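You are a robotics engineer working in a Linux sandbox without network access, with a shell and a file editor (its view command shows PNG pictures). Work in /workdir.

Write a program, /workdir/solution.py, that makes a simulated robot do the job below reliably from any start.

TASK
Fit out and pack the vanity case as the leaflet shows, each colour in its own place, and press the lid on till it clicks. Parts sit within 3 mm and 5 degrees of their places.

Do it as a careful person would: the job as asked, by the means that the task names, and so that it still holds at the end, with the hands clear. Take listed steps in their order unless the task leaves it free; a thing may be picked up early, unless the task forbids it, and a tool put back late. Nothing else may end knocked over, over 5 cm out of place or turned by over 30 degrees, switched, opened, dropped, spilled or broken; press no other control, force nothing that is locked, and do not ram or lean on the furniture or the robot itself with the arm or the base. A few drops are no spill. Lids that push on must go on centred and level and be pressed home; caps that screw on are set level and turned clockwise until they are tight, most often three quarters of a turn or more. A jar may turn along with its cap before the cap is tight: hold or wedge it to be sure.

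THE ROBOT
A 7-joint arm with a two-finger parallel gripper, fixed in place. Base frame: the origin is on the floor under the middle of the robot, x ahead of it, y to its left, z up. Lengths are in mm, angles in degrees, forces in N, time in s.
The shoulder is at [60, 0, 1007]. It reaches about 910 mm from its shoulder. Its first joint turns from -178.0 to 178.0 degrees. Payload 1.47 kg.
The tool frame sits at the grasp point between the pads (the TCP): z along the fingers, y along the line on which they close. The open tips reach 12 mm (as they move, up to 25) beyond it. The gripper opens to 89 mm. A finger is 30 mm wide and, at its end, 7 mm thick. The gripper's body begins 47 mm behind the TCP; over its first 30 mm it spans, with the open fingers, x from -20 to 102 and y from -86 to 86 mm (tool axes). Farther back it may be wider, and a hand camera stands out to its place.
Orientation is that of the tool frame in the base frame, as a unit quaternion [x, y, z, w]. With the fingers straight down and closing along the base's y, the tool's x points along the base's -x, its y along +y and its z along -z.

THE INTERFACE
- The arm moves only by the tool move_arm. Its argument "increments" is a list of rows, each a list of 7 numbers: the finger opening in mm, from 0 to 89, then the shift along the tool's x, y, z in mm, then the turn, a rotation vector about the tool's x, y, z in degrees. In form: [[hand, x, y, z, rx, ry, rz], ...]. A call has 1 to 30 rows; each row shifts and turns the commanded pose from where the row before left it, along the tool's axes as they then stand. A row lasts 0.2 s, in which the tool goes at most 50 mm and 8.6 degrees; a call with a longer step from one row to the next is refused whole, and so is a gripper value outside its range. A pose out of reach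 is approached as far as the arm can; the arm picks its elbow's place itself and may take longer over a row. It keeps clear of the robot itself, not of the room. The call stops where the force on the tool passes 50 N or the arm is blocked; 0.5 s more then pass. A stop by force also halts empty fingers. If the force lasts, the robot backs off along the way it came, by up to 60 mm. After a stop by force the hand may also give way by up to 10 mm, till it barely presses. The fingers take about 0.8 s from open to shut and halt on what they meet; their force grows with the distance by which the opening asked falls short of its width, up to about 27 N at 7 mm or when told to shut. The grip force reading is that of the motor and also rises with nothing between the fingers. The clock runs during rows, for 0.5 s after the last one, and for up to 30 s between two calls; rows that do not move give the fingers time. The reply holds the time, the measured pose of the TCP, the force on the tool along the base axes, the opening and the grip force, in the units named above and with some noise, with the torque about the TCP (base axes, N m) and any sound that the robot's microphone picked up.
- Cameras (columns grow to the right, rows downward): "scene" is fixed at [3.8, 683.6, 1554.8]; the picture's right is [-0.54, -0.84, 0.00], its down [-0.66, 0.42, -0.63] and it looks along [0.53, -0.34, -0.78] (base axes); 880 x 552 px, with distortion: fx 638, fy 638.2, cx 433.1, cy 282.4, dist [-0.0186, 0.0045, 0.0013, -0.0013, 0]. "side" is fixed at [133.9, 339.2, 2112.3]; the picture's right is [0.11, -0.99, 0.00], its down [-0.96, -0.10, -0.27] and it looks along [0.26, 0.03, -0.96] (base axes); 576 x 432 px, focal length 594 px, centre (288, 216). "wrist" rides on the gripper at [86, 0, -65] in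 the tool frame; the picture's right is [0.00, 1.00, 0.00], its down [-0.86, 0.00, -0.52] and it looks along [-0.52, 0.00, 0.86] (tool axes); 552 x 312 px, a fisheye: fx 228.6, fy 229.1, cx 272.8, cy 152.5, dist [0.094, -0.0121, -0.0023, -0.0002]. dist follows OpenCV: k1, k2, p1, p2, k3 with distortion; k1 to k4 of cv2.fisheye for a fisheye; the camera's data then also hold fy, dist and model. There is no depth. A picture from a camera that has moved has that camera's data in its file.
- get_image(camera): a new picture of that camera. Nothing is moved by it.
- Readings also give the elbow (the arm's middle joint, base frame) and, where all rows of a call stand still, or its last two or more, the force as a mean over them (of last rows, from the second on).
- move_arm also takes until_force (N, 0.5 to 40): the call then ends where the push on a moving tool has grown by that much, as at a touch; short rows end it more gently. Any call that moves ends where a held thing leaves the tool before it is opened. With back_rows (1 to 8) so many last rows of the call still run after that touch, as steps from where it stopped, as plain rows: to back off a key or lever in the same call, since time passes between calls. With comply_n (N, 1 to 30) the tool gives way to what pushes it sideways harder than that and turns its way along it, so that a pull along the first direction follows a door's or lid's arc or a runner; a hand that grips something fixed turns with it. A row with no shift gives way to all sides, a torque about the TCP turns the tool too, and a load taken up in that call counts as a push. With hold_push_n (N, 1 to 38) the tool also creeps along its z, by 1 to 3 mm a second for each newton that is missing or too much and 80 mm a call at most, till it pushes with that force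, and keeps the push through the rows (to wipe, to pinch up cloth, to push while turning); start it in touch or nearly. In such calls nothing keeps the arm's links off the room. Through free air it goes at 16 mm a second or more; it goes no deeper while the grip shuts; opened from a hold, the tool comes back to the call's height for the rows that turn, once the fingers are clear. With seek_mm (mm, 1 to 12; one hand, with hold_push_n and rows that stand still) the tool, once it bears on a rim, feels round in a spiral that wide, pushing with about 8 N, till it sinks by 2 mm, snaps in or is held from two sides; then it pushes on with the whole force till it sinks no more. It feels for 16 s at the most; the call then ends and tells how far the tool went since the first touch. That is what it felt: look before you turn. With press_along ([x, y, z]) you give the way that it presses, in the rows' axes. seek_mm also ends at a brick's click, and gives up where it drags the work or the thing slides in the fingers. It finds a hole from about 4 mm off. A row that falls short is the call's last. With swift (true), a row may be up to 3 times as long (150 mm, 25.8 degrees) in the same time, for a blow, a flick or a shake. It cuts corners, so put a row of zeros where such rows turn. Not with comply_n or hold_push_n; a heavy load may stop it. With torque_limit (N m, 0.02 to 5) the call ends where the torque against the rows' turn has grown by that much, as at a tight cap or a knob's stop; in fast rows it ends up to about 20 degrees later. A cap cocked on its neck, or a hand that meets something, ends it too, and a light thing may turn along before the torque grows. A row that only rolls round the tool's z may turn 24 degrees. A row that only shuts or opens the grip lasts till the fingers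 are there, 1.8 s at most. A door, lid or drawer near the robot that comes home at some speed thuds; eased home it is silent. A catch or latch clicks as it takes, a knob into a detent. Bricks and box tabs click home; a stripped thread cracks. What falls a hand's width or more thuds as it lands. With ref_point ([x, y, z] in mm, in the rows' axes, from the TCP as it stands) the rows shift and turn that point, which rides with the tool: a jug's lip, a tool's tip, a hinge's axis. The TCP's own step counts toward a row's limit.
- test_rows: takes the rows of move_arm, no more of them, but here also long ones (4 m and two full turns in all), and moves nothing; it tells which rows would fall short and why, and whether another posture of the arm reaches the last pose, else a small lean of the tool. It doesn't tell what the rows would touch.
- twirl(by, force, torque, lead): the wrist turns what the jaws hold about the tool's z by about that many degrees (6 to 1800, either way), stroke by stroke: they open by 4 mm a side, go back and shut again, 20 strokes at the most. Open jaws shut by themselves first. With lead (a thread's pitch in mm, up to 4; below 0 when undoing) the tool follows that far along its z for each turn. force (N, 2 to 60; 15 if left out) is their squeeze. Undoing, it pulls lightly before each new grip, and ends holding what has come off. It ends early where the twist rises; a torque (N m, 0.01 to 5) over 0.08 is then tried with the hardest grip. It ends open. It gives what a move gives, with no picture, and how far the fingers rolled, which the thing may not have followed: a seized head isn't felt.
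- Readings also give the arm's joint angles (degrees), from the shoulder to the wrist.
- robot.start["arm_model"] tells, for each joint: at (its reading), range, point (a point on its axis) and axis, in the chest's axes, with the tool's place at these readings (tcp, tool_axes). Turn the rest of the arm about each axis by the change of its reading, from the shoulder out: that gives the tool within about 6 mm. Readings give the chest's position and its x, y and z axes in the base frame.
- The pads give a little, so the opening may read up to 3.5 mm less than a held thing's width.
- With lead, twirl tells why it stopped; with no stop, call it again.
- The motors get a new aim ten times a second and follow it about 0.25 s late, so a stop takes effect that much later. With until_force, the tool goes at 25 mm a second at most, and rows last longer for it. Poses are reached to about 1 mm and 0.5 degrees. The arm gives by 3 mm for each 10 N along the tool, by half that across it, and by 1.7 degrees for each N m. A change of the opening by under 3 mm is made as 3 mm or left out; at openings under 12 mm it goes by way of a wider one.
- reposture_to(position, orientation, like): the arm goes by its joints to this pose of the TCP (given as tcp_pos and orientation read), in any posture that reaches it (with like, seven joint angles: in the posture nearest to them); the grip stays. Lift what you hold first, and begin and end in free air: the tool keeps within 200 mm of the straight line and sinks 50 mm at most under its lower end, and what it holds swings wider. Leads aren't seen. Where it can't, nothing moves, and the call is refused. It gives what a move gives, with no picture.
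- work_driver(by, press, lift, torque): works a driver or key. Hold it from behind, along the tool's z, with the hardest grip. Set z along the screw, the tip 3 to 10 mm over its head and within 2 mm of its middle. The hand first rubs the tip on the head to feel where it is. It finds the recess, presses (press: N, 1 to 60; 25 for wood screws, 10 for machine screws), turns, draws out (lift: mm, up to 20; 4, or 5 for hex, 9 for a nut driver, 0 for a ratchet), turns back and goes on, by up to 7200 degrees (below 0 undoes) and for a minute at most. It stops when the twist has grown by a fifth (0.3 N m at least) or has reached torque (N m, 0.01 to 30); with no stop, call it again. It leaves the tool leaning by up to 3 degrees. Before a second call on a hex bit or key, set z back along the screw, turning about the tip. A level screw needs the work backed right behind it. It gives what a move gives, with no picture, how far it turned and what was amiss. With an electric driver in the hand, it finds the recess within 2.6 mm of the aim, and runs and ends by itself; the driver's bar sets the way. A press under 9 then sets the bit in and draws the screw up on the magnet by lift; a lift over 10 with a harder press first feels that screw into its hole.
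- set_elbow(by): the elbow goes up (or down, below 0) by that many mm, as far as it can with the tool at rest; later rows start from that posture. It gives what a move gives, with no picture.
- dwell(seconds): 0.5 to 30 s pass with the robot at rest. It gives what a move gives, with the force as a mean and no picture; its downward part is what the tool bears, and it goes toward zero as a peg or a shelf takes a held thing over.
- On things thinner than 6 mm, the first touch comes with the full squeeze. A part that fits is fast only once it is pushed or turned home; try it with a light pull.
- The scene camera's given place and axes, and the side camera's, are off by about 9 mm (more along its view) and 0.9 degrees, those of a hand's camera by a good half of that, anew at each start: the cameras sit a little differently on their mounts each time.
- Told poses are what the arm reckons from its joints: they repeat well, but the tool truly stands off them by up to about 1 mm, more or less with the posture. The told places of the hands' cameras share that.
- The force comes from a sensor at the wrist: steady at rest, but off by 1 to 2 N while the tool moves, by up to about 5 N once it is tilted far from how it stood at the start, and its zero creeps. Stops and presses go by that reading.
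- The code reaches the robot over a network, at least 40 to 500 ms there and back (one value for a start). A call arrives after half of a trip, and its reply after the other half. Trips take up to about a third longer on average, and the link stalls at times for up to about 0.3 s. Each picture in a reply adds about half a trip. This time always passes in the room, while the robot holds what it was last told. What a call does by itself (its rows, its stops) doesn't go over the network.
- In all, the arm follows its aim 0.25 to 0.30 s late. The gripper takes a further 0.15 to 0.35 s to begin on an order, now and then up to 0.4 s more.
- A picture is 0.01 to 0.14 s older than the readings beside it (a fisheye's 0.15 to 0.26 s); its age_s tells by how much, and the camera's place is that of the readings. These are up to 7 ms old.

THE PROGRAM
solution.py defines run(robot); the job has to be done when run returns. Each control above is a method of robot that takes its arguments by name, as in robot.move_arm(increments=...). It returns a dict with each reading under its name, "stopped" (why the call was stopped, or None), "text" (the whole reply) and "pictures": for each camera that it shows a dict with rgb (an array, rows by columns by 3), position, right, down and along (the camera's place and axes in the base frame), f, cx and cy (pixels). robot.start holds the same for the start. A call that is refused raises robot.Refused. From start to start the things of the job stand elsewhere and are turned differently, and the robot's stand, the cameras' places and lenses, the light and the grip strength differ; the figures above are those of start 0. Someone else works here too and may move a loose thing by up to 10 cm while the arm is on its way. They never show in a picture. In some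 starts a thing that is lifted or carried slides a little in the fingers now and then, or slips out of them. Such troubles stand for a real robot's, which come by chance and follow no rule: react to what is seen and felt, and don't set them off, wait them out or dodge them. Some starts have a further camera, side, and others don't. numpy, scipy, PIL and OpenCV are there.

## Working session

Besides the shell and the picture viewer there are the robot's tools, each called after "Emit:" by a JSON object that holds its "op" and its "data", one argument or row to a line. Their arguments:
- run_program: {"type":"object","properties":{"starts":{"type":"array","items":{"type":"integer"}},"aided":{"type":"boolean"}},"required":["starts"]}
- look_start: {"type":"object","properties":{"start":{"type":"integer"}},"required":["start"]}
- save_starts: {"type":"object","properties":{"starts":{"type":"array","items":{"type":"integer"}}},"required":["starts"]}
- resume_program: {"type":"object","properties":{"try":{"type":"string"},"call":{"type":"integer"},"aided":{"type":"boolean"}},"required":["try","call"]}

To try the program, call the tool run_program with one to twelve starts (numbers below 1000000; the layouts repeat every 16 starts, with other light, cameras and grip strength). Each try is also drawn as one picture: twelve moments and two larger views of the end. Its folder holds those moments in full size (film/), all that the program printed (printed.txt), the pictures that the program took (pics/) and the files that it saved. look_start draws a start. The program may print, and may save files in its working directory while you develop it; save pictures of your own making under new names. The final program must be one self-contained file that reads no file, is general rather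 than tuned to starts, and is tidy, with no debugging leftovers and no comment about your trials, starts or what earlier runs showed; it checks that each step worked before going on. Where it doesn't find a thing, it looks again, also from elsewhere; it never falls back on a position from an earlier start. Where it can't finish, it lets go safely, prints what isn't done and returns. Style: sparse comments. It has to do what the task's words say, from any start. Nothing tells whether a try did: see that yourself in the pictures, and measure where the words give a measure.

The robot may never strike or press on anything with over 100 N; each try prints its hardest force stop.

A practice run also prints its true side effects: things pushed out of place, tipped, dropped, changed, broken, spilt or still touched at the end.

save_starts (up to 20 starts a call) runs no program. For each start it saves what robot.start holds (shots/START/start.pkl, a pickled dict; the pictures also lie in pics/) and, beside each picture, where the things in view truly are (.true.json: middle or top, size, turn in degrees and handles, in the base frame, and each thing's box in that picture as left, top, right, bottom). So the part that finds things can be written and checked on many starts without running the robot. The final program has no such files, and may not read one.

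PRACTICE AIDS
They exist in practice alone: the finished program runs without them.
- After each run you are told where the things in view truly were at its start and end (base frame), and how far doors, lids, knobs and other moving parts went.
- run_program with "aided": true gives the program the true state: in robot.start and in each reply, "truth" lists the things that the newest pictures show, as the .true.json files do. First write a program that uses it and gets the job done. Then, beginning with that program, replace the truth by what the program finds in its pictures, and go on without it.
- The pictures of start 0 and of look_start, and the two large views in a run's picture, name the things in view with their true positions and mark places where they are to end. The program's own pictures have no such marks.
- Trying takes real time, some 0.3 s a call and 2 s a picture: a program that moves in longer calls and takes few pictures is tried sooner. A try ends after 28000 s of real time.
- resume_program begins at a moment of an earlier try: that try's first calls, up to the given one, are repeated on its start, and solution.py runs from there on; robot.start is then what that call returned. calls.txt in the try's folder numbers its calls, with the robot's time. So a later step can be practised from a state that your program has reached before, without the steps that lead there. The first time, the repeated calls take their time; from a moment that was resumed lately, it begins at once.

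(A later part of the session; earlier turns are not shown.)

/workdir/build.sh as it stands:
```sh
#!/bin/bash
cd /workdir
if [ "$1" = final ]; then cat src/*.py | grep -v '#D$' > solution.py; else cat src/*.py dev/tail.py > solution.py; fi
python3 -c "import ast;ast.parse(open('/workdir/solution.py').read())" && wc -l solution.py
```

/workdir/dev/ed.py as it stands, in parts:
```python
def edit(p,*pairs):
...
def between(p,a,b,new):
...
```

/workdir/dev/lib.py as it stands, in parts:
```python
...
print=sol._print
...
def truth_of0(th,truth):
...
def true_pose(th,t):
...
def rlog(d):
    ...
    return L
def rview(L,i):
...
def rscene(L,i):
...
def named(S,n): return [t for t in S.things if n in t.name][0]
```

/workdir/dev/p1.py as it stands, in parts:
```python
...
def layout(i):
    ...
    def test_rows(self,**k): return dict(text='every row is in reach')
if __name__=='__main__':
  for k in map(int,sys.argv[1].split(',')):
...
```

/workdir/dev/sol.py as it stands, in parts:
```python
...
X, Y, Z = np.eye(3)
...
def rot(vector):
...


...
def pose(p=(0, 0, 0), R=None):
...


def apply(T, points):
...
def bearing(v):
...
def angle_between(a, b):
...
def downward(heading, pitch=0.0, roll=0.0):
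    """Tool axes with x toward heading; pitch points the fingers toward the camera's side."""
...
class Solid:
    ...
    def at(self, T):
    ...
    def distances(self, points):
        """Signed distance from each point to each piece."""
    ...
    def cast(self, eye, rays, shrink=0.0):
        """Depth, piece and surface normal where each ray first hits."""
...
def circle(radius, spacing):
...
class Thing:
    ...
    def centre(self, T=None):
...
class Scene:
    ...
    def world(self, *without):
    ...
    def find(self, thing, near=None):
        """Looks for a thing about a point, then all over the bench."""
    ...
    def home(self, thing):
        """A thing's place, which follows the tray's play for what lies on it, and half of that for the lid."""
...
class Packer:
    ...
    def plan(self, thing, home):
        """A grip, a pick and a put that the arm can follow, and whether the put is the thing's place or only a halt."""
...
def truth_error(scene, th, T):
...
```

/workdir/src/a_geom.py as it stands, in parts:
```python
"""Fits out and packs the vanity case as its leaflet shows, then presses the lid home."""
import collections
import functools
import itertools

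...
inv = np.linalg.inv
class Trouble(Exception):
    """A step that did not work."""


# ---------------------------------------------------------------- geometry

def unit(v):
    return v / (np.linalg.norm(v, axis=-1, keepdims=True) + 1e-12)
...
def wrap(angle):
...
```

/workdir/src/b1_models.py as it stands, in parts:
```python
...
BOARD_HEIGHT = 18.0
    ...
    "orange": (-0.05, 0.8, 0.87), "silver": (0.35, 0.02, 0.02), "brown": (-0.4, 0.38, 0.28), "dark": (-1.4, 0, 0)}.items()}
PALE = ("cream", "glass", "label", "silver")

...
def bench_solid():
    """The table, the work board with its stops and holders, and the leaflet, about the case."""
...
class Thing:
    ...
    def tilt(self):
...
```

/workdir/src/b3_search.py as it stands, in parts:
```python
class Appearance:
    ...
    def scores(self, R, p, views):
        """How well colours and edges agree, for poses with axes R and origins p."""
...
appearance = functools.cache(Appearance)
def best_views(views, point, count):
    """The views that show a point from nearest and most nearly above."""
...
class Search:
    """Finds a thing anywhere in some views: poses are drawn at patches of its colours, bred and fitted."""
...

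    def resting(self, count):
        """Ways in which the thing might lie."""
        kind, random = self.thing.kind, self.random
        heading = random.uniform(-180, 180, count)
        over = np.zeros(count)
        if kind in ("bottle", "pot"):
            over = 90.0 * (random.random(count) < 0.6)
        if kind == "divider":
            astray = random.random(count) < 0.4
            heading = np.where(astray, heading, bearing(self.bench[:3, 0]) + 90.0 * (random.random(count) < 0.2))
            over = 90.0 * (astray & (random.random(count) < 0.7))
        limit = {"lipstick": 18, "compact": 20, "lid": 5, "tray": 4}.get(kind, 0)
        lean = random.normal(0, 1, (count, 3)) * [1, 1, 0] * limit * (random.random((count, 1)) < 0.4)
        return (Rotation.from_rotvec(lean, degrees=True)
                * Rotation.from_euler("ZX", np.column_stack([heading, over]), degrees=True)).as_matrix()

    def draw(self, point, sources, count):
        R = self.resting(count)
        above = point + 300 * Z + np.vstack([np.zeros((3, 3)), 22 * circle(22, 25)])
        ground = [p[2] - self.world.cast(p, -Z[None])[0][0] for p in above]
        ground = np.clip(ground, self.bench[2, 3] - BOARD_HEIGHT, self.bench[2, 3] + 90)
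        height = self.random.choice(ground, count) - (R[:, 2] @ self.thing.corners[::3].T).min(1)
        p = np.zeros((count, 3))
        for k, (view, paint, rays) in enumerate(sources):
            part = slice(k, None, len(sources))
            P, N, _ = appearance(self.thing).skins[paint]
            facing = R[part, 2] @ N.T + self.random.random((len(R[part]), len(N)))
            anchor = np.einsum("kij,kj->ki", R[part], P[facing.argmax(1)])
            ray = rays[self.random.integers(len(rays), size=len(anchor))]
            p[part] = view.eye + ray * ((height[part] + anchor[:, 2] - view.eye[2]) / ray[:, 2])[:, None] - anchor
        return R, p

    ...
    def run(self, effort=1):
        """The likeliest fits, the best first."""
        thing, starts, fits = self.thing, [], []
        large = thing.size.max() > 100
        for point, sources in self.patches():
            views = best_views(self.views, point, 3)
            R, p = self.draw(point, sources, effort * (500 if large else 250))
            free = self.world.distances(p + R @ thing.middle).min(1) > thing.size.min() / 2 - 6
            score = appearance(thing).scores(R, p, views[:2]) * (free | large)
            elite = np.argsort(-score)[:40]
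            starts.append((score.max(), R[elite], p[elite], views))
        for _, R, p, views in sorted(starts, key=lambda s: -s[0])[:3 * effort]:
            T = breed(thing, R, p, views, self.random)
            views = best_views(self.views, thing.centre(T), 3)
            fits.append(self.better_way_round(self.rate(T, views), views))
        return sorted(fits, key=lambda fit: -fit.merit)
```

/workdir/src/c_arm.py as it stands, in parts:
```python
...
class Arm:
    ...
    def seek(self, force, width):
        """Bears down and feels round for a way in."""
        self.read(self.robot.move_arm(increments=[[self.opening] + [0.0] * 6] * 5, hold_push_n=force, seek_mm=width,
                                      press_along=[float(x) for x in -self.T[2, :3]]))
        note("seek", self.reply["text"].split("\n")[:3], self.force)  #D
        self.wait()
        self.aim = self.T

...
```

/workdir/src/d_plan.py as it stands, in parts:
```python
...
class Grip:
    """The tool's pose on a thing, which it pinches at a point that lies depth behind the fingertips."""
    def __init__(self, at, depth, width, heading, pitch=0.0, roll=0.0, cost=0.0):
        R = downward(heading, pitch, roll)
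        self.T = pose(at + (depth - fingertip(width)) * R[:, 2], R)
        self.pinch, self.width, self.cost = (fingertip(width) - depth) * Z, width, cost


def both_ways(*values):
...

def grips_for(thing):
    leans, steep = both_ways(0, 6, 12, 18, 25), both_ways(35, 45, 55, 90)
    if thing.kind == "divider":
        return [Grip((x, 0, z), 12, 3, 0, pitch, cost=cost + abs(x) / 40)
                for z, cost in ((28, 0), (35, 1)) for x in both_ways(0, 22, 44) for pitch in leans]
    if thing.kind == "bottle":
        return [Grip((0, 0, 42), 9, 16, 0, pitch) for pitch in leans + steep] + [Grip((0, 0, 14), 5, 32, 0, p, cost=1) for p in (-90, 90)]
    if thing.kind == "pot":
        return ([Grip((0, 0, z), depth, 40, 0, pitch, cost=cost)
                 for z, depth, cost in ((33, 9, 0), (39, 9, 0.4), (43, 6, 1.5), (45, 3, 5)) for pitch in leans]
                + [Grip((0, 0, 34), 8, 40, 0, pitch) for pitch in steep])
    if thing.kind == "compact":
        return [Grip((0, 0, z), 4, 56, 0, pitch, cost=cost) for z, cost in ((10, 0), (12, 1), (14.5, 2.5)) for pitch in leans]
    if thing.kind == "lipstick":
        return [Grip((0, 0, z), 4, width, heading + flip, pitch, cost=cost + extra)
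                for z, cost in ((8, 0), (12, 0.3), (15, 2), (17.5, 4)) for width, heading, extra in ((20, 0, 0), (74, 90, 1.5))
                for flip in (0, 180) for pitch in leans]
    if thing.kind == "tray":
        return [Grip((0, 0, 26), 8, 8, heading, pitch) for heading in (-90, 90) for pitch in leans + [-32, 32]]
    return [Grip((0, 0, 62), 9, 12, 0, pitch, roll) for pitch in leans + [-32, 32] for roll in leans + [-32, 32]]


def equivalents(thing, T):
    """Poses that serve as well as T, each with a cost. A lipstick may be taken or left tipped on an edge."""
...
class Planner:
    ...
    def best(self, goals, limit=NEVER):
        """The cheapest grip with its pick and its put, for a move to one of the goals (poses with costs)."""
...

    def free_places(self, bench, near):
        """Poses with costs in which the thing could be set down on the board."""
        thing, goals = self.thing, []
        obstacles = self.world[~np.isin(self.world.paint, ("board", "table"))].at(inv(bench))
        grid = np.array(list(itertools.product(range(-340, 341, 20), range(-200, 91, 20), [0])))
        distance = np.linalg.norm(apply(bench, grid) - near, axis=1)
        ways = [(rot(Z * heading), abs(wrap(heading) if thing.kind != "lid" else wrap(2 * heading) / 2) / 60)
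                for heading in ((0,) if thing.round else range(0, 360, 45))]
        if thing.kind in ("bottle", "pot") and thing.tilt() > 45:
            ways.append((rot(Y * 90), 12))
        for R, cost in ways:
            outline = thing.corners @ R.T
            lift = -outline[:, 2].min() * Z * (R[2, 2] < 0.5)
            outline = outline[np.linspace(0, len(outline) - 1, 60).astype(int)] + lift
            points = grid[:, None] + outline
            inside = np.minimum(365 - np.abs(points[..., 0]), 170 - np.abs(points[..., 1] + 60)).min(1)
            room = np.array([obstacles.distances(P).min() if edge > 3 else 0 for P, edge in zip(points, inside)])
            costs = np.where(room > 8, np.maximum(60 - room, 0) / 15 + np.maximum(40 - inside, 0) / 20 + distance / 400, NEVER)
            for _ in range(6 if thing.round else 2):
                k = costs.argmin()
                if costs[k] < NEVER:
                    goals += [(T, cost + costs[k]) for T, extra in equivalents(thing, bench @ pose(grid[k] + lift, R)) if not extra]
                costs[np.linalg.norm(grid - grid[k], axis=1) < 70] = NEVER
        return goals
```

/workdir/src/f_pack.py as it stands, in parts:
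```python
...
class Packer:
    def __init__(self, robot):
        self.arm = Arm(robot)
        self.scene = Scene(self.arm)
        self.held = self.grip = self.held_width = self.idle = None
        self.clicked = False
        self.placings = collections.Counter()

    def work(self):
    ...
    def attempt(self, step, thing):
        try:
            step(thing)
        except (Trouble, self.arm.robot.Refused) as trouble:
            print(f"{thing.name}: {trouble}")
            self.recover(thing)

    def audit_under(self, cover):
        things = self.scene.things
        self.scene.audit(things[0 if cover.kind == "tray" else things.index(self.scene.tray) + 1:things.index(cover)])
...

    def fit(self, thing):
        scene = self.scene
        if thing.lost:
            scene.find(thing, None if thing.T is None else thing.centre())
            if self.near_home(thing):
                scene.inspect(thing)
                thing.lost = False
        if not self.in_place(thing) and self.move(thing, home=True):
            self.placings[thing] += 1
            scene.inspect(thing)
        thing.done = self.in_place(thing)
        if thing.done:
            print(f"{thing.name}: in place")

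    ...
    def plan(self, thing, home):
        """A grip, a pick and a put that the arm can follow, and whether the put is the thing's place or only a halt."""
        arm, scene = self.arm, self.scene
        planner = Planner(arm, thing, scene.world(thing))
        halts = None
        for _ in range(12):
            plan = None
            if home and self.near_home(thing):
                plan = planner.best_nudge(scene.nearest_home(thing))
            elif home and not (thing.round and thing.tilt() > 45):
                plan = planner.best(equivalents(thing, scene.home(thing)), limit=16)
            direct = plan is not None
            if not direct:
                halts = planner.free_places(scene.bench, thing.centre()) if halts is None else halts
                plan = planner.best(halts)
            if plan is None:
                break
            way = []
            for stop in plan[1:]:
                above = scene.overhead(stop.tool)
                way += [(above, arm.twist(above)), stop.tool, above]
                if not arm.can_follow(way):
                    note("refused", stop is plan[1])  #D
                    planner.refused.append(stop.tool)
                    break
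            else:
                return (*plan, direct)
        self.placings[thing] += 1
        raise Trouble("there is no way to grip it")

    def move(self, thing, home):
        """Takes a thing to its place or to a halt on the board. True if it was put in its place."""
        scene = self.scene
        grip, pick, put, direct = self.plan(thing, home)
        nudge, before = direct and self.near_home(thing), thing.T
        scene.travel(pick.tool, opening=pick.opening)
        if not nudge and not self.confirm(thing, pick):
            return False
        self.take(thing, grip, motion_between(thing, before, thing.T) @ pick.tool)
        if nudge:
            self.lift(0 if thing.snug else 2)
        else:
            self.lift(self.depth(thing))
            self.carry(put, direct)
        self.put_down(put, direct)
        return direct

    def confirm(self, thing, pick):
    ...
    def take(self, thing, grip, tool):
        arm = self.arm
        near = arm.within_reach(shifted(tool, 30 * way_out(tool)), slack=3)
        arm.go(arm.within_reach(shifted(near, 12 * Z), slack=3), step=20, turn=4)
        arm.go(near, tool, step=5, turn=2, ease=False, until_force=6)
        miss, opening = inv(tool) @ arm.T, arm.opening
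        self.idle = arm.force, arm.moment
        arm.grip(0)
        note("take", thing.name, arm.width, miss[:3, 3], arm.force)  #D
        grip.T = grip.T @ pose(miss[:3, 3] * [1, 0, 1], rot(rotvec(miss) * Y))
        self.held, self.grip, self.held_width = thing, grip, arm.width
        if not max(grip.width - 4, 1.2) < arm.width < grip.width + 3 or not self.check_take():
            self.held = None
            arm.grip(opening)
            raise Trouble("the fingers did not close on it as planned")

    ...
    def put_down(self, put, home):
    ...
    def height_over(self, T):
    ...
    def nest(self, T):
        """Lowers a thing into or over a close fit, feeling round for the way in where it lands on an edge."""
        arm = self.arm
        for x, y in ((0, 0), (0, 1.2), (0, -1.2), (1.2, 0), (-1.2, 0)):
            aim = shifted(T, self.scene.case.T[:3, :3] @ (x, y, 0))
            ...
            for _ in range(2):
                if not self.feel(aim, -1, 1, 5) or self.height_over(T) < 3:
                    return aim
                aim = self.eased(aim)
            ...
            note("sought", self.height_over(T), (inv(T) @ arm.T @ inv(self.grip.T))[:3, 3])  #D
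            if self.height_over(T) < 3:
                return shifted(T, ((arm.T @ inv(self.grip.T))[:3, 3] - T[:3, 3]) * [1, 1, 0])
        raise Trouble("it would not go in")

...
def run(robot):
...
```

```bash
cd /workdir && cat src/b2_view.py
```

```text
# ---------------------------------------------------------------- seeing

MIX = np.float32([[0.35, 0.45, 0.2], [1.2, -1.2, 0], [0.5, 0.5, -1]]).T


def tone(rgb):
    """Log brightness and two log colour ratios, so that light and shade only shift the first."""
    return np.log(np.asarray(rgb, np.float32) + 6) @ MIX


def sample(image, uv, nearest=False):
    flat = uv.reshape(-1, 2).astype(np.float32)
    padded = np.concatenate([flat, np.zeros((-len(flat) % 256, 2), np.float32)]).reshape(-1, 256, 2)
    if not len(flat):
        return np.zeros(uv.shape[:-1] + image.shape[2:], image.dtype)
    values = cv2.remap(image, padded, None, cv2.INTER_NEAREST if nearest else cv2.INTER_LINEAR)
    return values.reshape(-1, *image.shape[2:])[:len(flat)].reshape(uv.shape[:-1] + image.shape[2:])


class View:
    def __init__(self, picture, tool=None, opening=None):
        u, _, vt = np.linalg.svd(np.column_stack([picture["right"], picture["down"], picture["along"]]))
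        self.T = self.told = pose(picture["position"], u @ vt)
        self.focal = np.float32([picture["f"], picture.get("fy", picture["f"])])
        self.centre = np.float32([picture["cx"], picture["cy"]])
        self.fisheye = picture.get("model") == "fisheye"
        self.k = [float(k) for k in picture["dist"]] if self.fisheye else None
        self.rgb = cv2.GaussianBlur(np.float32(picture["rgb"])[..., :3], (0, 0), 0.6)
        self.tool, self.opening = tool, opening
        self.maps = {}
        self.mount(np.zeros(6))
        self.balance()

    def balance(self, cast=None):
        """Takes the camera's colour cast (if not given, the picture's own) and its brightness out of the tones."""
        tones = tone(self.rgb)
        values = tones[::3, ::3][self.open()[::3, ::3] > 0]
        self.cast = np.median(values[:, 1:], axis=0) if cast is None else cast
        grey = values[np.linalg.norm(values[:, 1:] - self.cast, axis=1) < 0.12]
        self.tones = tones - np.float32([np.median((grey if len(grey) > 300 else values)[:, 0]), *self.cast])
        self.maps = {"open": self.open()}

    def mount(self, error):
        self.T = self.told @ pose(error[:3], rot(error[3:]))
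        self.eye = self.T[:3, 3]
        self.maps.pop("open", None)

    def move(self, motion):
        self.T = motion @ self.T
        self.eye = self.T[:3, 3]

    def bend(self, t):
        k, s = self.k, t * t
        return 1 + s * (k[0] + s * (k[1] + s * (k[2] + s * k[3])))

    def project(self, points):
        q = (points - self.eye.astype(points.dtype)) @ self.T[:3, :3].astype(points.dtype)
        if self.fisheye:
            r = np.hypot(q[..., 0], q[..., 1]) + 1e-6
            t = np.minimum(np.arctan2(r, q[..., 2]), 1.6)
            scale = t * self.bend(t) / r
        else:
            scale = 1 / np.maximum(q[..., 2], 1)
        return q[..., :2] * scale[..., None] * self.focal + self.centre

    def rays(self, uv):
        m = (np.asarray(uv, float) - self.centre) / self.focal
        d = np.linalg.norm(m, axis=-1, keepdims=True) + 1e-9
        t = np.arctan(d)
        for _ in range(8 * self.fisheye):
            t = d / self.bend(t)
        return np.concatenate([m * np.sin(t) / d, np.cos(t)], -1) @ self.T[:3, :3].T

    def on_level(self, uv, z):
        rays = self.rays(uv)
        return self.eye + rays * ((z - self.eye[2]) / np.minimum(rays[..., 2], -0.05))[..., None]

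    def open(self):
        """1 where the picture shows the room, not the fingers or the lens's border."""
        if "open" not in self.maps:
            mask = np.zeros(self.rgb.shape[:2], np.uint8)
            mask[3:-3, 3:-3] = 1
            if self.fisheye:
                rows, columns = np.indices(mask.shape)
                mask[np.hypot(columns - self.centre[0], rows - self.centre[1]) > 1.13 * self.focal[0]] = 0
            if self.tool is not None:
                hand = hand_solid(self.opening, whole=False).at(self.tool)
                hand.half = hand.half + 1.2
                for k in range(len(hand)):
                    uv = self.project(hand[[k]].creases(12, every=True)[0])
                    corners = apply(pose(hand.middle[k], hand.axes[k]), hand.half[k] * list(itertools.product((-1, 1), repeat=3)))
                    cv2.fillConvexPoly(mask, cv2.convexHull(np.int32(np.vstack([uv, self.project(corners)]))), 0)
            self.maps["open"] = cv2.erode(mask, np.ones((3, 3), np.uint8))
        return self.maps["open"]

    def likeness(self, paint):
        """0 to 1 for each pixel: how well it matches a paint in some light."""
        if paint not in self.maps:
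            light, colour = TONES[paint][0], TONES[paint][1:]
            strength = np.linalg.norm(colour)
            share = np.clip(self.tones[..., 1:] @ colour / strength ** 2, 0.65, 1.5)
            off = ((self.tones[..., 1:] - share[..., None] * colour) ** 2).sum(2) / (0.05 + 0.09 * strength) ** 2
            low, high = (-0.75 if paint == "silver" else -0.45, 2) if paint in PALE else (-2, 0.3) if paint == "black" else (-0.95, 0.7)
            level = self.tones[..., 0] - light
            like = np.exp(-0.5 * (off + ((level - np.clip(level, low, high)) / 0.15) ** 2))
            if paint == "gold":
                bump = self.standing_out(2, 9)
                like = np.maximum(like, np.clip((bump - 0.08) / 0.2, 0, 0.8) * (self.standing_out(1, 9) < 0.6 * bump) * (level > -0.8))
            self.maps[paint] = np.float32(like)
        return self.maps[paint]

    def standing_out(self, channel, width):
        """How far a tone rises above its surroundings in patches under that many pixels wide."""
        return cv2.morphologyEx(cv2.GaussianBlur(self.tones[..., channel], (0, 0), 0.7), cv2.MORPH_TOPHAT, np.ones((width, width)))

    def grain(self):
        """Edge strength times the cosine and sine of twice the edge's angle."""
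        if "grain" not in self.maps:
            gx, gy = (cv2.Sobel(self.tones, cv2.CV_32F, k, 1 - k) / 8 for k in (1, 0))
            xx, yy, xy = (gx * gx).sum(2), (gy * gy).sum(2), (gx * gy).sum(2)
            field = np.dstack([xx - yy, 2 * xy]) / (xx + yy + 0.003)[..., None]
            self.maps["grain"] = cv2.GaussianBlur(field, (0, 0), 0.9)
        return self.maps["grain"]

    def shows(self, point):
        return bool(sample(self.open(), self.project(point[None]), nearest=True)[0])


class Edges:
    """The edges of a thing that one view should show, and the contrast expected across each."""

    def __init__(self, view, thing, T, world):
        self.view = view
        solid = thing.solid.at(T)
        distance = np.linalg.norm(thing.centre(T) - view.eye)
        spacing = max(2.5 * distance / view.focal[0], thing.size.max() / 45)
        P, tangent, _, _, pieces = solid.creases(spacing, view.eye)
        uv = view.project(P)
        keep = sample(view.open(), uv, nearest=True) > 0
        P, tangent, uv, smooth = P[keep], tangent[keep], uv[keep], solid.edges[pieces[keep]] == "outline"
        self.points = self.tangents = self.contrast = np.zeros((0, 3))
        if not keep.any():
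            return
        scene = solid + self.in_sight(world, thing.centre(T), np.linalg.norm(thing.size) / 2)
        depth = np.linalg.norm(P - view.eye, axis=1)
        run = view.project(P + tangent) - uv
        keep = (scene.cast(view.eye, unit(P - view.eye), 0.15)[0] > depth - 0.5) \
            & (np.linalg.norm(run, axis=1) * depth > 0.3 * view.focal[0])
        P, tangent, uv, depth, smooth = P[keep], tangent[keep], uv[keep], depth[keep], smooth[keep]
        across = unit(run[keep][:, ::-1] * [-1, 1])
        if not keep.any():
            return
        sides = []
        for s in (-1, 1):
            far, piece, normal = scene.cast(view.eye, view.rays(uv + s * 0.9 * across))
            look = np.array([TONES[p] for p in scene.paint[piece]])
            look[:, 0] += 0.5 * (normal[:, 2] - 1) - 0.25 * (far > depth + 4)
            look[far > 1e4] = TONES["board"]
            sides.append((look, piece < len(solid), far < depth - 8, scene.paint[piece]))
        contrast = sides[1][0] - sides[0][0]
        keep = (np.linalg.norm(contrast, axis=1) > 0.12) & (sides[0][1] | sides[1][1]) & ~sides[0][2] & ~sides[1][2]
        keep &= ~(smooth & (sides[0][3] == sides[1][3]))
        self.points, self.tangents, self.contrast = apply(inv(T), P[keep]), tangent[keep] @ T[:3, :3], contrast[keep]

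    def in_sight(self, world, centre, radius):
        ray = unit(centre - self.view.eye)
        line = self.view.eye + np.arange(20, np.linalg.norm(centre - self.view.eye) + 150, 15)[:, None] * ray
        return world[world.distances(line).min(0) < radius + 10]

    def match(self, T, reach):
        """Finds each edge in the picture, about reach pixels from where T puts it."""
        P = apply(T, self.points)
        uv = self.view.project(P)
        run = unit(self.view.project(P + self.tangents @ T[:3, :3].T) - uv)
        self.across = run[:, ::-1] * [-1, 1]
        ticks = np.arange(-int(4 * reach) - 5, int(4 * reach) + 6) / 2
        line = uv[:, None] + ticks[:, None] * self.across[:, None]
        profile = sum(sample(self.view.rgb, line + s * run[:, None]) for s in (-1, 0, 1)) / 3
        level = profile[:, np.abs(ticks) <= reach + 1].mean(1, keepdims=True) + 10
        step, ticks = (profile[:, 4:] - profile[:, :-4]) / level @ MIX, ticks[2:-2]
        colour = np.linalg.norm(self.contrast[:, 1:], axis=1, keepdims=True)
        trust = colour ** 2 / (colour ** 2 + 0.06)
        light = np.where(np.abs(self.contrast[:, :1]) > 0.2, step[..., 0] * np.sign(self.contrast[:, :1]), np.abs(step[..., 0]))
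        response = trust * np.einsum("nsk,nk->ns", step[..., 1:], unit(self.contrast[:, 1:])) + (1 - 0.75 * trust) * light
        response *= sample(self.view.open(), line[:, 2:-2], nearest=True)
        a, b, c = response[:, :-2], response[:, 1:-1], response[:, 2:]
        strength = np.where((b > a) & (b >= c) & (b > 0), b * b / (b * b + 0.006), 0)
        offset = ticks[1:-1] + 0.25 * np.clip((a - c) / np.minimum(a - 2 * b + c, -1e-6), -1, 1)
        best = np.arange(len(P)), (strength * np.abs(b) ** 0.5 * np.exp(-0.5 * (offset / reach) ** 2)).argmax(1)
        self.found, self.strength = uv + offset[best][:, None] * self.across, strength[best]
        self.support = (strength * np.exp(-0.5 * (offset / 0.8) ** 2)).max(1)

    def linearise(self, T, scale):
        """Weighted misfits in pixels, their gradients by the points' places, and those places."""
        P = apply(T, self.points)
        misfit = ((self.view.project(P + 0.1 * np.eye(4, 3)[:, None]) - self.found) * self.across).sum(2)
        weight = np.sqrt(self.strength) / (1 + (misfit[3] / scale) ** 2)
        return misfit[3] * weight, (misfit[:3] - misfit[3]).T / 0.1 * weight[:, None], P


FREE = (50, 50, 50, 30, 30, 30)
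LEVEL = (50, 50, 0.4, 0.1, 0.1, 30)
PIXEL_NOISE = 1.5


class Fit:
    """A thing's pose from its edges. give holds how far it may shift (mm) and turn (degrees) along axes."""

    def __init__(self, thing, T, views, world, give=FREE, axes=np.eye(3), about=None, reaches=(4, 2.5, 1.5, 1, 1)):
        self.T, self.quality, self.count, start = T, 0.0, 0, T
        hinge = apply(inv(T), thing.centre(T) if about is None else about)
        stiffness = np.kron(np.eye(2), axes.T) / np.array(give)[:, None]
        listed = None
        for reach in reaches:
            if listed is None or mismatch(thing, self.T, listed, whole=True) > 1.2:
                listed = self.T
                self.edges = [e for e in (Edges(view, thing, self.T, world) for view in views) if len(e.points) > 3]
            if not self.edges:
                return
            for edges in self.edges:
                edges.match(self.T, reach)
            for _ in range(3):
                pivot = apply(self.T, hinge)
                drift = np.concatenate([pivot - apply(start, hinge), rotvec(self.T @ inv(start))])
                rows, misfits = [stiffness], [stiffness @ drift]
                for edges in self.edges:
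                    misfit, gradient, P = edges.linearise(self.T, reach)
                    rows.append(np.hstack([gradient, np.radians(np.cross(P - pivot, gradient))]) / PIXEL_NOISE)
                    misfits.append(misfit / PIXEL_NOISE)
                J = np.vstack(rows)
                step = -np.linalg.solve(J.T @ J, J.T @ np.concatenate(misfits))
                self.T = shifted(turned(self.T, step[3:], pivot), step[:3])
        for edges in self.edges:
            edges.match(self.T, 1)
        support = np.concatenate([edges.support for edges in self.edges])
        self.count = len(support)
        self.quality = support.sum() / (self.count + 5)
        self.doubt = np.sqrt(np.diag(np.linalg.inv(J.T @ J)))


def mismatch(thing, A, B, whole=False):
    """The farthest that a point of the thing lies apart in two poses, leaving out a round thing's spin."""
    turn = angle_between(A[:3, 2], B[:3, 2]) if thing.round and not whole else np.linalg.norm(rotvec(A @ inv(B)))
    return np.linalg.norm(thing.centre(A) - thing.centre(B)) + np.radians(turn) * thing.size.max() / 2


def calibrate(case, views, world, error, reaches):
    """Finds the hand camera's mounting error together with the case's pose."""
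    stiffness = np.diag(1 / np.array([8, 8, 8, 0.8, 0.8, 0.8, 100, 100, 100, 30]))
    for reach in reaches:
        for view in views:
            view.mount(error)
        found = [e for e in (Edges(view, case, case.T, world) for view in views) if len(e.points) > 3]
        for edges in found:
            edges.match(case.T, reach)
        for _ in range(4):
            rows, misfits = [stiffness], [stiffness @ np.append(error, np.zeros(4))]
            for edges in found:
                view = edges.view
                view.mount(error)
                misfit, gradient, P = edges.linearise(case.T, reach)
                rows.append(np.hstack([-gradient @ view.told[:3, :3], -np.radians(np.cross(P - view.eye, gradient)) @ view.T[:3, :3],
                                       gradient, np.radians(np.cross(P - case.T[:3, 3], gradient))[:, 2:]]) / PIXEL_NOISE)
                misfits.append(misfit / PIXEL_NOISE)
            J = np.vstack(rows)
            step = -np.linalg.solve(J.T @ J, J.T @ np.concatenate(misfits))
            error = error + step[:6]
            case.T = shifted(turned(case.T, step[9] * Z, case.T[:3, 3]), step[6:9])
    for view in views:
        view.mount(error)
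    return error, np.concatenate([edges.support for edges in found] + [[0]]).mean()
```

```bash
cd /workdir/dev && cat > e1.py <<'EOF'
from ed import *
edit('d_plan.py','R = downward(heading, pitch, roll)\n        self.T = pose(at','R = downward(heading, 0, roll) @ rot(Y * pitch)\n        self.T = pose(at',
 '''        return [Grip((0, 0, 42), 9, 16, 0, pitch) for pitch in leans + steep] + [Grip((0, 0, 14), 5, 32, 0, p, cost=1) for p in (-90, 90)]
''','''        return ([Grip((0, 0, 42), 9, 16, 0, pitch) for pitch in leans + steep] + [Grip((0, 0, 14), 5, 32, 0, p, cost=1) for p in (-90, 90)]
                + [Grip((0, 0, 15), depth, 32, 0, pitch, cost=cost) for depth, cost in ((2, 1), (-1, 2)) for pitch in both_ways(45, 52, 59)])
''',
 "ways.append((rot(Y * 90), 12))","ways += [(rot(Z * heading) @ rot(Y * LYING[thing.kind]), 12) for heading in (0, 180)]")
edit('b1_models.py','PALE = (','LYING = {"bottle": 102.5, "pot": 90.0}\nPALE = (')
edit('b3_search.py','over = 90.0 * (random.random(count) < 0.6)','over = LYING[kind] * (random.random(count) < 0.6)')
between('b3_search.py','    def draw(self','        p = np.zeros((count, 3))','''    def grounds(self, point):
        """The heights of what a thing near a point might rest on, the lowest first."""
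        above = point + 300 * Z + np.vstack([np.zeros((3, 3)), 22 * circle(22, 25)])
        ground = [p[2] - self.world.cast(p, -Z[None])[0][0] for p in above]
        return np.sort(np.clip(ground, self.bench[2, 3] - BOARD_HEIGHT, self.bench[2, 3] + 90))

    def draw(self, grounds, sources, count):
        R = self.resting(count)
        height = self.random.choice(grounds, count) - (R[:, 2] @ self.thing.corners[::3].T).min(1)
''')
between('b3_search.py','            views = best_views(self.views, point, 3)','        for _, R, p, views in sorted','''            views, grounds = best_views(self.views, point, 3), self.grounds(point)
            for share in range(effort):
                R, p = self.draw(grounds[:len(grounds) // (share + 1)], sources, 500 if large else 250)
                free = self.world.distances(p + R @ thing.middle).min(1) > thing.size.min() / 2 - 6
                score = appearance(thing).scores(R, p, views[:2]) * (free | large)
                elite = np.argsort(-score)[:40]
                starts.append((score.max(), R[elite], p[elite], views))
''')
edit('f_pack.py','''        self.put_down(put, direct)
        return direct''','''        self.put_down(put, direct)
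        thing.lost = not direct
        return direct''')
EOF
cat ed.py; python3 e1.py; sed -n '/def grounds/,/def rate/p' ../src/b3_search.py
cat > t20.py <<'EOF'
from lib import *
L=rlog('014_start49')
for ids in ([40,41],[40,41,42,43,44],[61,62],[67,68]):
  S=rscene(L,ids[-1]); th=named(S,'teal'); V=[rview(L,i) for i in ids]
  for seed in range(4):
    t=time.time(); s=Search(th,V,S.world(th),S.bench); s.random=np.random.default_rng(seed); f=s.run(2)
    print(ids,[round(x.merit,2) for x in f],truth_error(S,th,f[0].T),round(angle_between(f[0].T[:3,2],Z)),f'{time.time()-t:.1f}s')
EOF
export OMP_NUM_THREADS=1; python3 t20.py
```

```text
def edit(p,*pairs):
    p='/workdir/src/'+p; s=open(p).read()
    for a,b in zip(pairs[::2],pairs[1::2]):
        assert s.count(a)==1,(p,a,s.count(a))
        s=s.replace(a,b)
    open(p,'w').write(s)
def between(p,a,b,new):
    p='/workdir/src/'+p; s=open(p).read(); i=s.index(a); j=s.index(b,i) if b else len(s); open(p,'w').write(s[:i]+new+s[j:])
    def grounds(self, point):
        """The heights of what a thing near a point might rest on, the lowest first."""
        above = point + 300 * Z + np.vstack([np.zeros((3, 3)), 22 * circle(22, 25)])
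        ground = [p[2] - self.world.cast(p, -Z[None])[0][0] for p in above]
        return np.sort(np.clip(ground, self.bench[2, 3] - BOARD_HEIGHT, self.bench[2, 3] + 90))

    def draw(self, grounds, sources, count):
        R = self.resting(count)
        height = self.random.choice(grounds, count) - (R[:, 2] @ self.thing.corners[::3].T).min(1)
        p = np.zeros((count, 3))
        for k, (view, paint, rays) in enumerate(sources):
            part = slice(k, None, len(sources))
            P, N, _ = appearance(self.thing).skins[paint]
            facing = R[part, 2] @ N.T + self.random.random((len(R[part]), len(N)))
            anchor = np.einsum("kij,kj->ki", R[part], P[facing.argmax(1)])
            ray = rays[self.random.integers(len(rays), size=len(anchor))]
            p[part] = view.eye + ray * ((height[part] + anchor[:, 2] - view.eye[2]) / ray[:, 2])[:, None] - anchor
        return R, p

    def rate(self, T, views, give=(20, 20, 20, 10, 10, 10)):
[40, 41] [np.float64(1.22), np.float64(0.82)] err [0.1 0.9 2.3] yaw -169 tilt 103 105 0.3s
[40, 41] [np.float64(1.23), np.float64(0.82)] err [0.1 1.  2.3] yaw -171 tilt 103 106 0.2s
[40, 41] [np.float64(1.23), np.float64(1.23)] err [0.1 0.9 2.2] yaw -171 tilt 103 105 0.2s
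[40, 41] [np.float64(1.23), np.float64(1.22)] err [0.1 1.  2.3] yaw -164 tilt 103 106 0.2s
[40, 41, 42, 43, 44] [np.float64(1.11), np.float64(1.11)] err [0.1 0.8 2.5] yaw -168 tilt 103 106 0.4s
[40, 41, 42, 43, 44] [np.float64(1.11), np.float64(0.63)] err [0.1 0.8 2.4] yaw -167 tilt 103 106 0.3s
[40, 41, 42, 43, 44] [np.float64(1.12), np.float64(0.64)] err [0.1 0.8 2.6] yaw -162 tilt 103 107 0.3s
[40, 41, 42, 43, 44] [np.float64(1.11), np.float64(0.6)] err [0.2 0.9 2.7] yaw -163 tilt 103 106 0.2s
[61, 62] [np.float64(1.19), np.float64(0.8)] err [0.1 1.6 3.4] yaw -163 tilt 103 105 0.2s
[61, 62] [np.float64(1.17), np.float64(0.81)] err [0.1 1.6 3.4] yaw -167 tilt 103 106 0.2s
[61, 62] [np.float64(0.82), np.float64(0.79)] err [-0.2 15.5 16.1] yaw -118 tilt 103 12 0.2s
[61, 62] [np.float64(1.14), np.float64(0.81)] err [0.2 1.5 3.4] yaw -167 tilt 103 106 0.2s
[67, 68] [np.float64(0.69), np.float64(0.66)] err [-8.1  1.9 18.1] yaw -143 tilt 103 25 0.3s
[67, 68] [np.float64(1.09), np.float64(0.67)] err [0.5 1.1 2.5] yaw -165 tilt 103 105 0.2s
[67, 68] [np.float64(1.09), np.float64(0.71)] err [0.5 1.1 2.6] yaw -167 tilt 103 105 0.2s
[67, 68] [np.float64(1.08), np.float64(0.69)] err [0.5 1.1 2.7] yaw -166 tilt 103 105 0.2s
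```

```bash
cd /workdir/dev && cat > e1.py <<'EOF'
from ed import *
between('b3_search.py','    def resting(self','        limit = {','''    def resting(self, over, count):
        """Ways in which the thing might lie, turned over by some angle."""
        kind, random = self.thing.kind, self.random
        heading = random.uniform(-180, 180, count)
        if kind == "divider" and not over:
            heading[::2] = bearing(self.bench[:3, 0]) + 90.0 * (random.random(len(heading[::2])) < 0.3)
''')
edit('b3_search.py','np.column_stack([heading, over])','np.column_stack([heading, np.full(count, over)])',
'''    def draw(self, grounds, sources, count):
        R = self.resting(count)
        height = self.random.choice(grounds, count)''','''    def draw(self, R, grounds, sources):
        """Origins for axes R that put the thing on some ground and its colour on some ray."""
        height = self.random.choice(grounds, len(R))''',
'p = np.zeros((count, 3))\n        for k, (view','p = np.zeros((len(R), 3))\n        for k, (view',
'''- anchor
        return R, p''','''- anchor
        return p''',
'''            for share in range(effort):
                R, p = self.draw(grounds[:len(grounds) // (share + 1)], sources, 500 if large else 250)
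''','''            for share, over in itertools.product(range(effort), {0, LYING.get(thing.kind, 0)}):
                R = self.resting(over, 500 if large else 250)
                p = self.draw(R, grounds[:len(grounds) // (share + 1)], sources)
''','[:3 * effort]','[:4 * effort]')
edit('b1_models.py','"pot": 90.0}','"pot": 90.0, "divider": 90.0}')
edit('d_plan.py','''+ [Grip((0, 0, 34), 8, 40, 0, pitch) for pitch in steep])''','''+ [Grip((0, 0, 34), 8, 40, 0, pitch) for pitch in steep]
                + [Grip((0, 0, 16), 6, 40, 0, pitch, cost=1) for pitch in both_ways(125, 135, 145)])''')
EOF
python3 e1.py; export OMP_NUM_THREADS=1; python3 t20.py | cut -c1-150 | sed 's/np.float64//g'
cat > p2.py <<'EOF'
from lib import *
from p1 import layout,R
def scene_of(i):
    st,tr,C=layout(i); r=R(); r.start=st; P=Packer(r); S=P.scene; S.case.T=S.bench=C; S.fixtures=bench_solid().at(C)
    for th in S.things:
        t=truth_of0(th,tr)
        if t is None or (t.get('tilt',0)>20 and th.kind!='lipstick'): th.T=None; continue
        th.T=true_pose(th,t); th.lost=False
    return P,S
if __name__=='__main__':
  rnd=np.random.default_rng(1); kind=sys.argv[1]; over=float(sys.argv[2])
  for i in map(int,sys.argv[3].split(',')):
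    P,S=scene_of(i); th=[t for t in S.things if t.kind==kind][0]; out=[]
    for t in S.things[:S.things.index(th)]: t.T,t.done=S.home(t),True
    t0=time.time()
    while len(out)<int(sys.argv[4]):
        Rr=rot(Z*rnd.uniform(-180,180))@rot(X*over); p=np.array([rnd.uniform(-330,330),rnd.uniform(-200,-60),0]); p[2]=-(th.corners@Rr.T)[:,2].min()
        th.T=S.bench@pose(p,Rr)
        W=S.world(th); W=W[~np.isin(W.paint,('board','table'))]
        if W.distances(apply(th.T,th.corners)).min()<2: continue
        res=''; near=W.distances(apply(th.T,th.corners)).min()
        for n in range(4):
            try: g,a,b,direct=P.plan(th,True)
            except Trouble as e: res+='X'; break
            th.T=b.T; res+='H' if direct else 'u' if th.tilt()<45 else 'l'
            if direct: break
        out.append(res+(f'({near:.0f})' if 'H' not in res else ''))
    print(i,' '.join(out),f'{time.time()-t0:.0f}s',flush=True)
EOF
(python3 p2.py bottle 102.5 0,1,5,15 12 > /tmp/a.txt &  python3 p2.py pot 90 0,1,5,15 8;  python3 p2.py pot 180 0,1,5 4; wait); cat /tmp/a.txt
```

```text
[40, 41] [(1.23), (1.22), (0.82), (0.81)] err [0.1 1.  2.4] yaw -167 tilt 103 105 0.3s
[40, 41] [(1.24), (1.22), (0.81), (0.81)] err [0.1 1.  2.3] yaw -172 tilt 103 106 0.3s
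[40, 41] [(1.23), (1.22), (0.8), (0.78)] err [0.1 0.9 2.3] yaw -166 tilt 103 106 0.3s
[40, 41] [(1.23), (1.22), (0.82), (0.79)] err [0.1 1.  2.4] yaw -175 tilt 103 105 0.3s
[40, 41, 42, 43, 44] [(1.11), (1.1), (0.68), (0.53)] err [0.2 0.8 2.6] yaw -163 tilt 103 106 0.5s
[40, 41, 42, 43, 44] [(1.11), (1.11), (0.65), (0.6)] err [0.2 0.8 2.7] yaw -168 tilt 103 106 0.4s
[40, 41, 42, 43, 44] [(1.12), (1.11), (0.77), (0.62)] err [0.2 0.8 2.6] yaw -166 tilt 103 106 0.4s
[40, 41, 42, 43, 44] [(1.12), (1.12), (0.63), (0.62)] err [0.1 0.9 2.6] yaw -168 tilt 103 106 0.4s
[61, 62] [(1.17), (1.17), (0.81), (0.79)] err [0.1 1.6 3.4] yaw -173 tilt 103 106 0.3s
[61, 62] [(1.19), (1.19), (0.82), (0.75)] err [0.2 1.5 3.4] yaw -170 tilt 103 105 0.3s
[61, 62] [(1.18), (1.17), (0.83), (0.8)] err [0.1 1.6 3.5] yaw -166 tilt 103 106 0.3s
[61, 62] [(1.18), (1.18), (0.82), (0.82)] err [0.2 1.5 3.3] yaw -164 tilt 103 106 0.3s
[67, 68] [(1.11), (1.07), (0.66), (0.59)] err [0.5 1.1 2.6] yaw -167 tilt 103 105 0.4s
[67, 68] [(1.08), (1.08), (0.67), (0.63)] err [0.5 1.1 2.6] yaw -166 tilt 103 105 0.3s
[67, 68] [(1.08), (1.07), (0.69), (0.68)] err [0.5 1.1 2.6] yaw -165 tilt 103 105 0.3s
[67, 68] [(1.08), (1.08), (0.73), (0.66)] err [0.5 1.1 2.7] yaw -166 tilt 103 106 0.3s
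0 luH X(3) uH uH uH uH luH luH 12s
1 uH uH llll(19) uH uH luH luH uH 11s
5 luH uH uH luH uH X(3) uH uH 11s
15 luH luH luH uH uH luH uH luH 15s
0 luH luH luH luH 9s
1 luH luH luH luH 9s
5 luH llll(10) luH luH 8s
0 luH X(7) X(4) luH luH X(3) uH uH luH X(38) X(7) luH 17s
1 llll(27) uH llll(9) uH X(9) llll(18) uH luH uH X(3) uH uH 19s
5 luH llll(17) llll(2) llll(12) X(2) uH uH uH uH uH X(6) uH 27s
15 luH uH luH luH luH uH uH luH luH X(8) uH X(2) 17s
```

```bash
cd /workdir/dev && cat > e1.py <<'EOF'
from ed import *
edit('a_geom.py','import collections\n','import collections\nimport copy\n')
edit('d_plan.py','''for depth, cost in ((2, 1), (-1, 2)) for pitch in both_ways(45, 52, 59)])''','''for depth, cost in ((2, 1), (-1, 2)) for pitch in both_ways(45, 52, 59)]
                + end_grips(54, 2))''',
'''for pitch in both_ways(125, 135, 145)])''','''for pitch in both_ways(125, 135, 145)] + end_grips(48, 6))''',
'''def grips_for(thing):''','''def end_grips(length, depth):
    """Grips on the two ends of a round thing that lies."""
    return [Grip((0, 0, length / 2), depth, length, heading, 0, roll, cost=3) for heading in (0, 180) for roll in (-90, 90)]


def grips_for(thing):''')
between('d_plan.py','    def free_places','        for R, cost in ways','''    def halts(self, bench):
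        """Poses with costs in which the thing could be set down on the board."""
        kind = self.thing.kind
        return self.free_places(bench, [(rot(Z * heading), abs(wrap(heading) if kind != "lid" else wrap(2 * heading) / 2) / 60)
                                        for heading in ((0,) if self.thing.round else range(0, 360, 45))])

    def lying_halts(self, bench):
        """The like for a round thing on its side, where it can be stood up from."""
        ways = [(rot(Z * heading) @ rot(Y * LYING[self.thing.kind]), 0) for heading in range(0, 360, 45)]
        later, upright, goals = copy.copy(self.thing), self.halts(bench), []
        for later.T, cost in sorted(self.free_places(bench, ways, spun=False), key=lambda goal: goal[1]):
            plan = len(goals) < 150 and Planner(self.arm, later, self.world).best(upright)
            if plan:
                goals += [(T, cost + sum(step.cost for step in plan)) for T, _ in equivalents(later, later.T)]
        return goals

    def free_places(self, bench, ways, spun=True):
        thing, goals = self.thing, []
        obstacles = self.world[~np.isin(self.world.paint, ("board", "table"))].at(inv(bench))
        grid = np.array(list(itertools.product(range(-340, 341, 20), range(-200, 91, 20), [0])))
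        distance = np.linalg.norm(apply(bench, grid) - thing.centre(), axis=1)
''')
edit('d_plan.py','''range(6 if thing.round else 2)''','''range(6 if len(ways) == 1 else 2)''',
'''                    goals += [(T, cost + costs[k]) for T, extra in equivalents(thing, bench @ pose(grid[k] + lift, R)) if not extra]
''','''                    place = bench @ pose(grid[k] + lift, R)
                    goals += [(T, cost + costs[k]) for T, extra in (equivalents(thing, place) if spun else [(place, 0)]) if not extra]
''')
edit('f_pack.py','''        halts = None
''','''        halts = functools.cache(lambda kind: kind(scene.bench))
        lying = thing.kind in ("bottle", "pot") and thing.tilt() > 45
''','''elif home and not (thing.round and thing.tilt() > 45):''','elif home and not lying:',
'''            if not direct:
                halts = planner.free_places(scene.bench, thing.centre()) if halts is None else halts
                plan = planner.best(halts)
''','''            plan = plan or planner.best(halts(planner.halts)) or (planner.best(halts(planner.lying_halts)) if lying else None)
''','planner.free_places(scene.bench, thing.centre())','planner.halts(scene.bench)')
EOF
python3 e1.py; export OMP_NUM_THREADS=1; (python3 p2.py bottle 102.5 0,1,5,15 12 > /tmp/a.txt &  python3 p2.py pot 90 0,1,5,15 8;  python3 p2.py pot 180 0,1,5 4; wait); cat /tmp/a.txt
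```

```text
0 luH luH luH luH 19s
1 luH luH luH luH 12s
5 luH luH luH luH 14s
0 luH X(7) luH luH luH X(3) uH uH luH X(38) luH luH 69s
1 luH uH luH uH X(9) luH uH luH uH luH uH uH 32s
5 luH luH luH luH luH uH uH uH uH uH X(6) uH 43s
15 luH uH luH luH luH uH uH luH luH luH uH X(2) 38sTraceback (most recent call last):
  File "/workdir/dev/p2.py", line 1, in <module>
    from lib import *
  File "/workdir/dev/lib.py", line 7, in <module>
    print=sol._print
          ^^^^^^^^^^
AttributeError: module 'sol' has no attribute '_print'
```

```bash
cd /workdir/dev && cat > e1.py <<'EOF'
from ed import *
edit('a_geom.py','''    """A step that did not work."""
''','''    """A step that did not work."""


class Cramped(Trouble):
    """A thing that the fingers cannot get at."""
''')
edit('f_pack.py','''        self.placings[thing] += 1
        raise Trouble("there is no way to grip it")''','''        self.placings[thing] += 1
        raise Cramped("there is no way to grip it")''',
'''            step(thing)
        except (Trouble''','''            step(thing)
        except Cramped as trouble:
            print(f"{thing.name}: {trouble}")
            thing.lost = True
            if step == self.fit:
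                self.make_room(thing)
        except (Trouble''',
'''    def fit(self, thing):
''','''    def make_room(self, thing):
        """Moves the loose thing that lies closest to another one away from it."""
        points = apply(thing.T, thing.corners)
        gaps = {other: other.solid.at(other.T).distances(points).min() for other in self.scene.things
                if other is not thing and other.T is not None and not other.done}
        near = [other for other in gaps if gaps[other] < 40]
        if near:
            other = min(near, key=lambda other: gaps[other] + 15 * self.shifts[other])
            self.shifts[other] += 1
            self.attempt(self.shift_aside, other)

    def shift_aside(self, thing):
        self.scene.find(thing, thing.centre())
        self.move(thing, home=False)

    def fit(self, thing):
''',
'self.placings = collections.Counter()','self.placings, self.shifts = collections.Counter(), collections.Counter()',
'''        arm = self.arm
        for x, y in ((0, 0), (0, 1.2)''','''        arm, entered = self.arm, 5.5 if self.held.kind == "lid" else 3
        for x, y in ((0, 0), (0, 1.2)''',
'or self.height_over(T) < 3:','or self.height_over(T) < entered:',
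'''            if self.height_over(T) < 3:
                return shifted''','''            if self.height_over(T) < entered:
                return shifted''')
edit('c_arm.py','''self.reply["text"].split("\\n")[:3], self.force''','self.reply["stopped"], self.force')
EOF
python3 e1.py; cd ..; ./build.sh
```

```text
1866 solution.py
```

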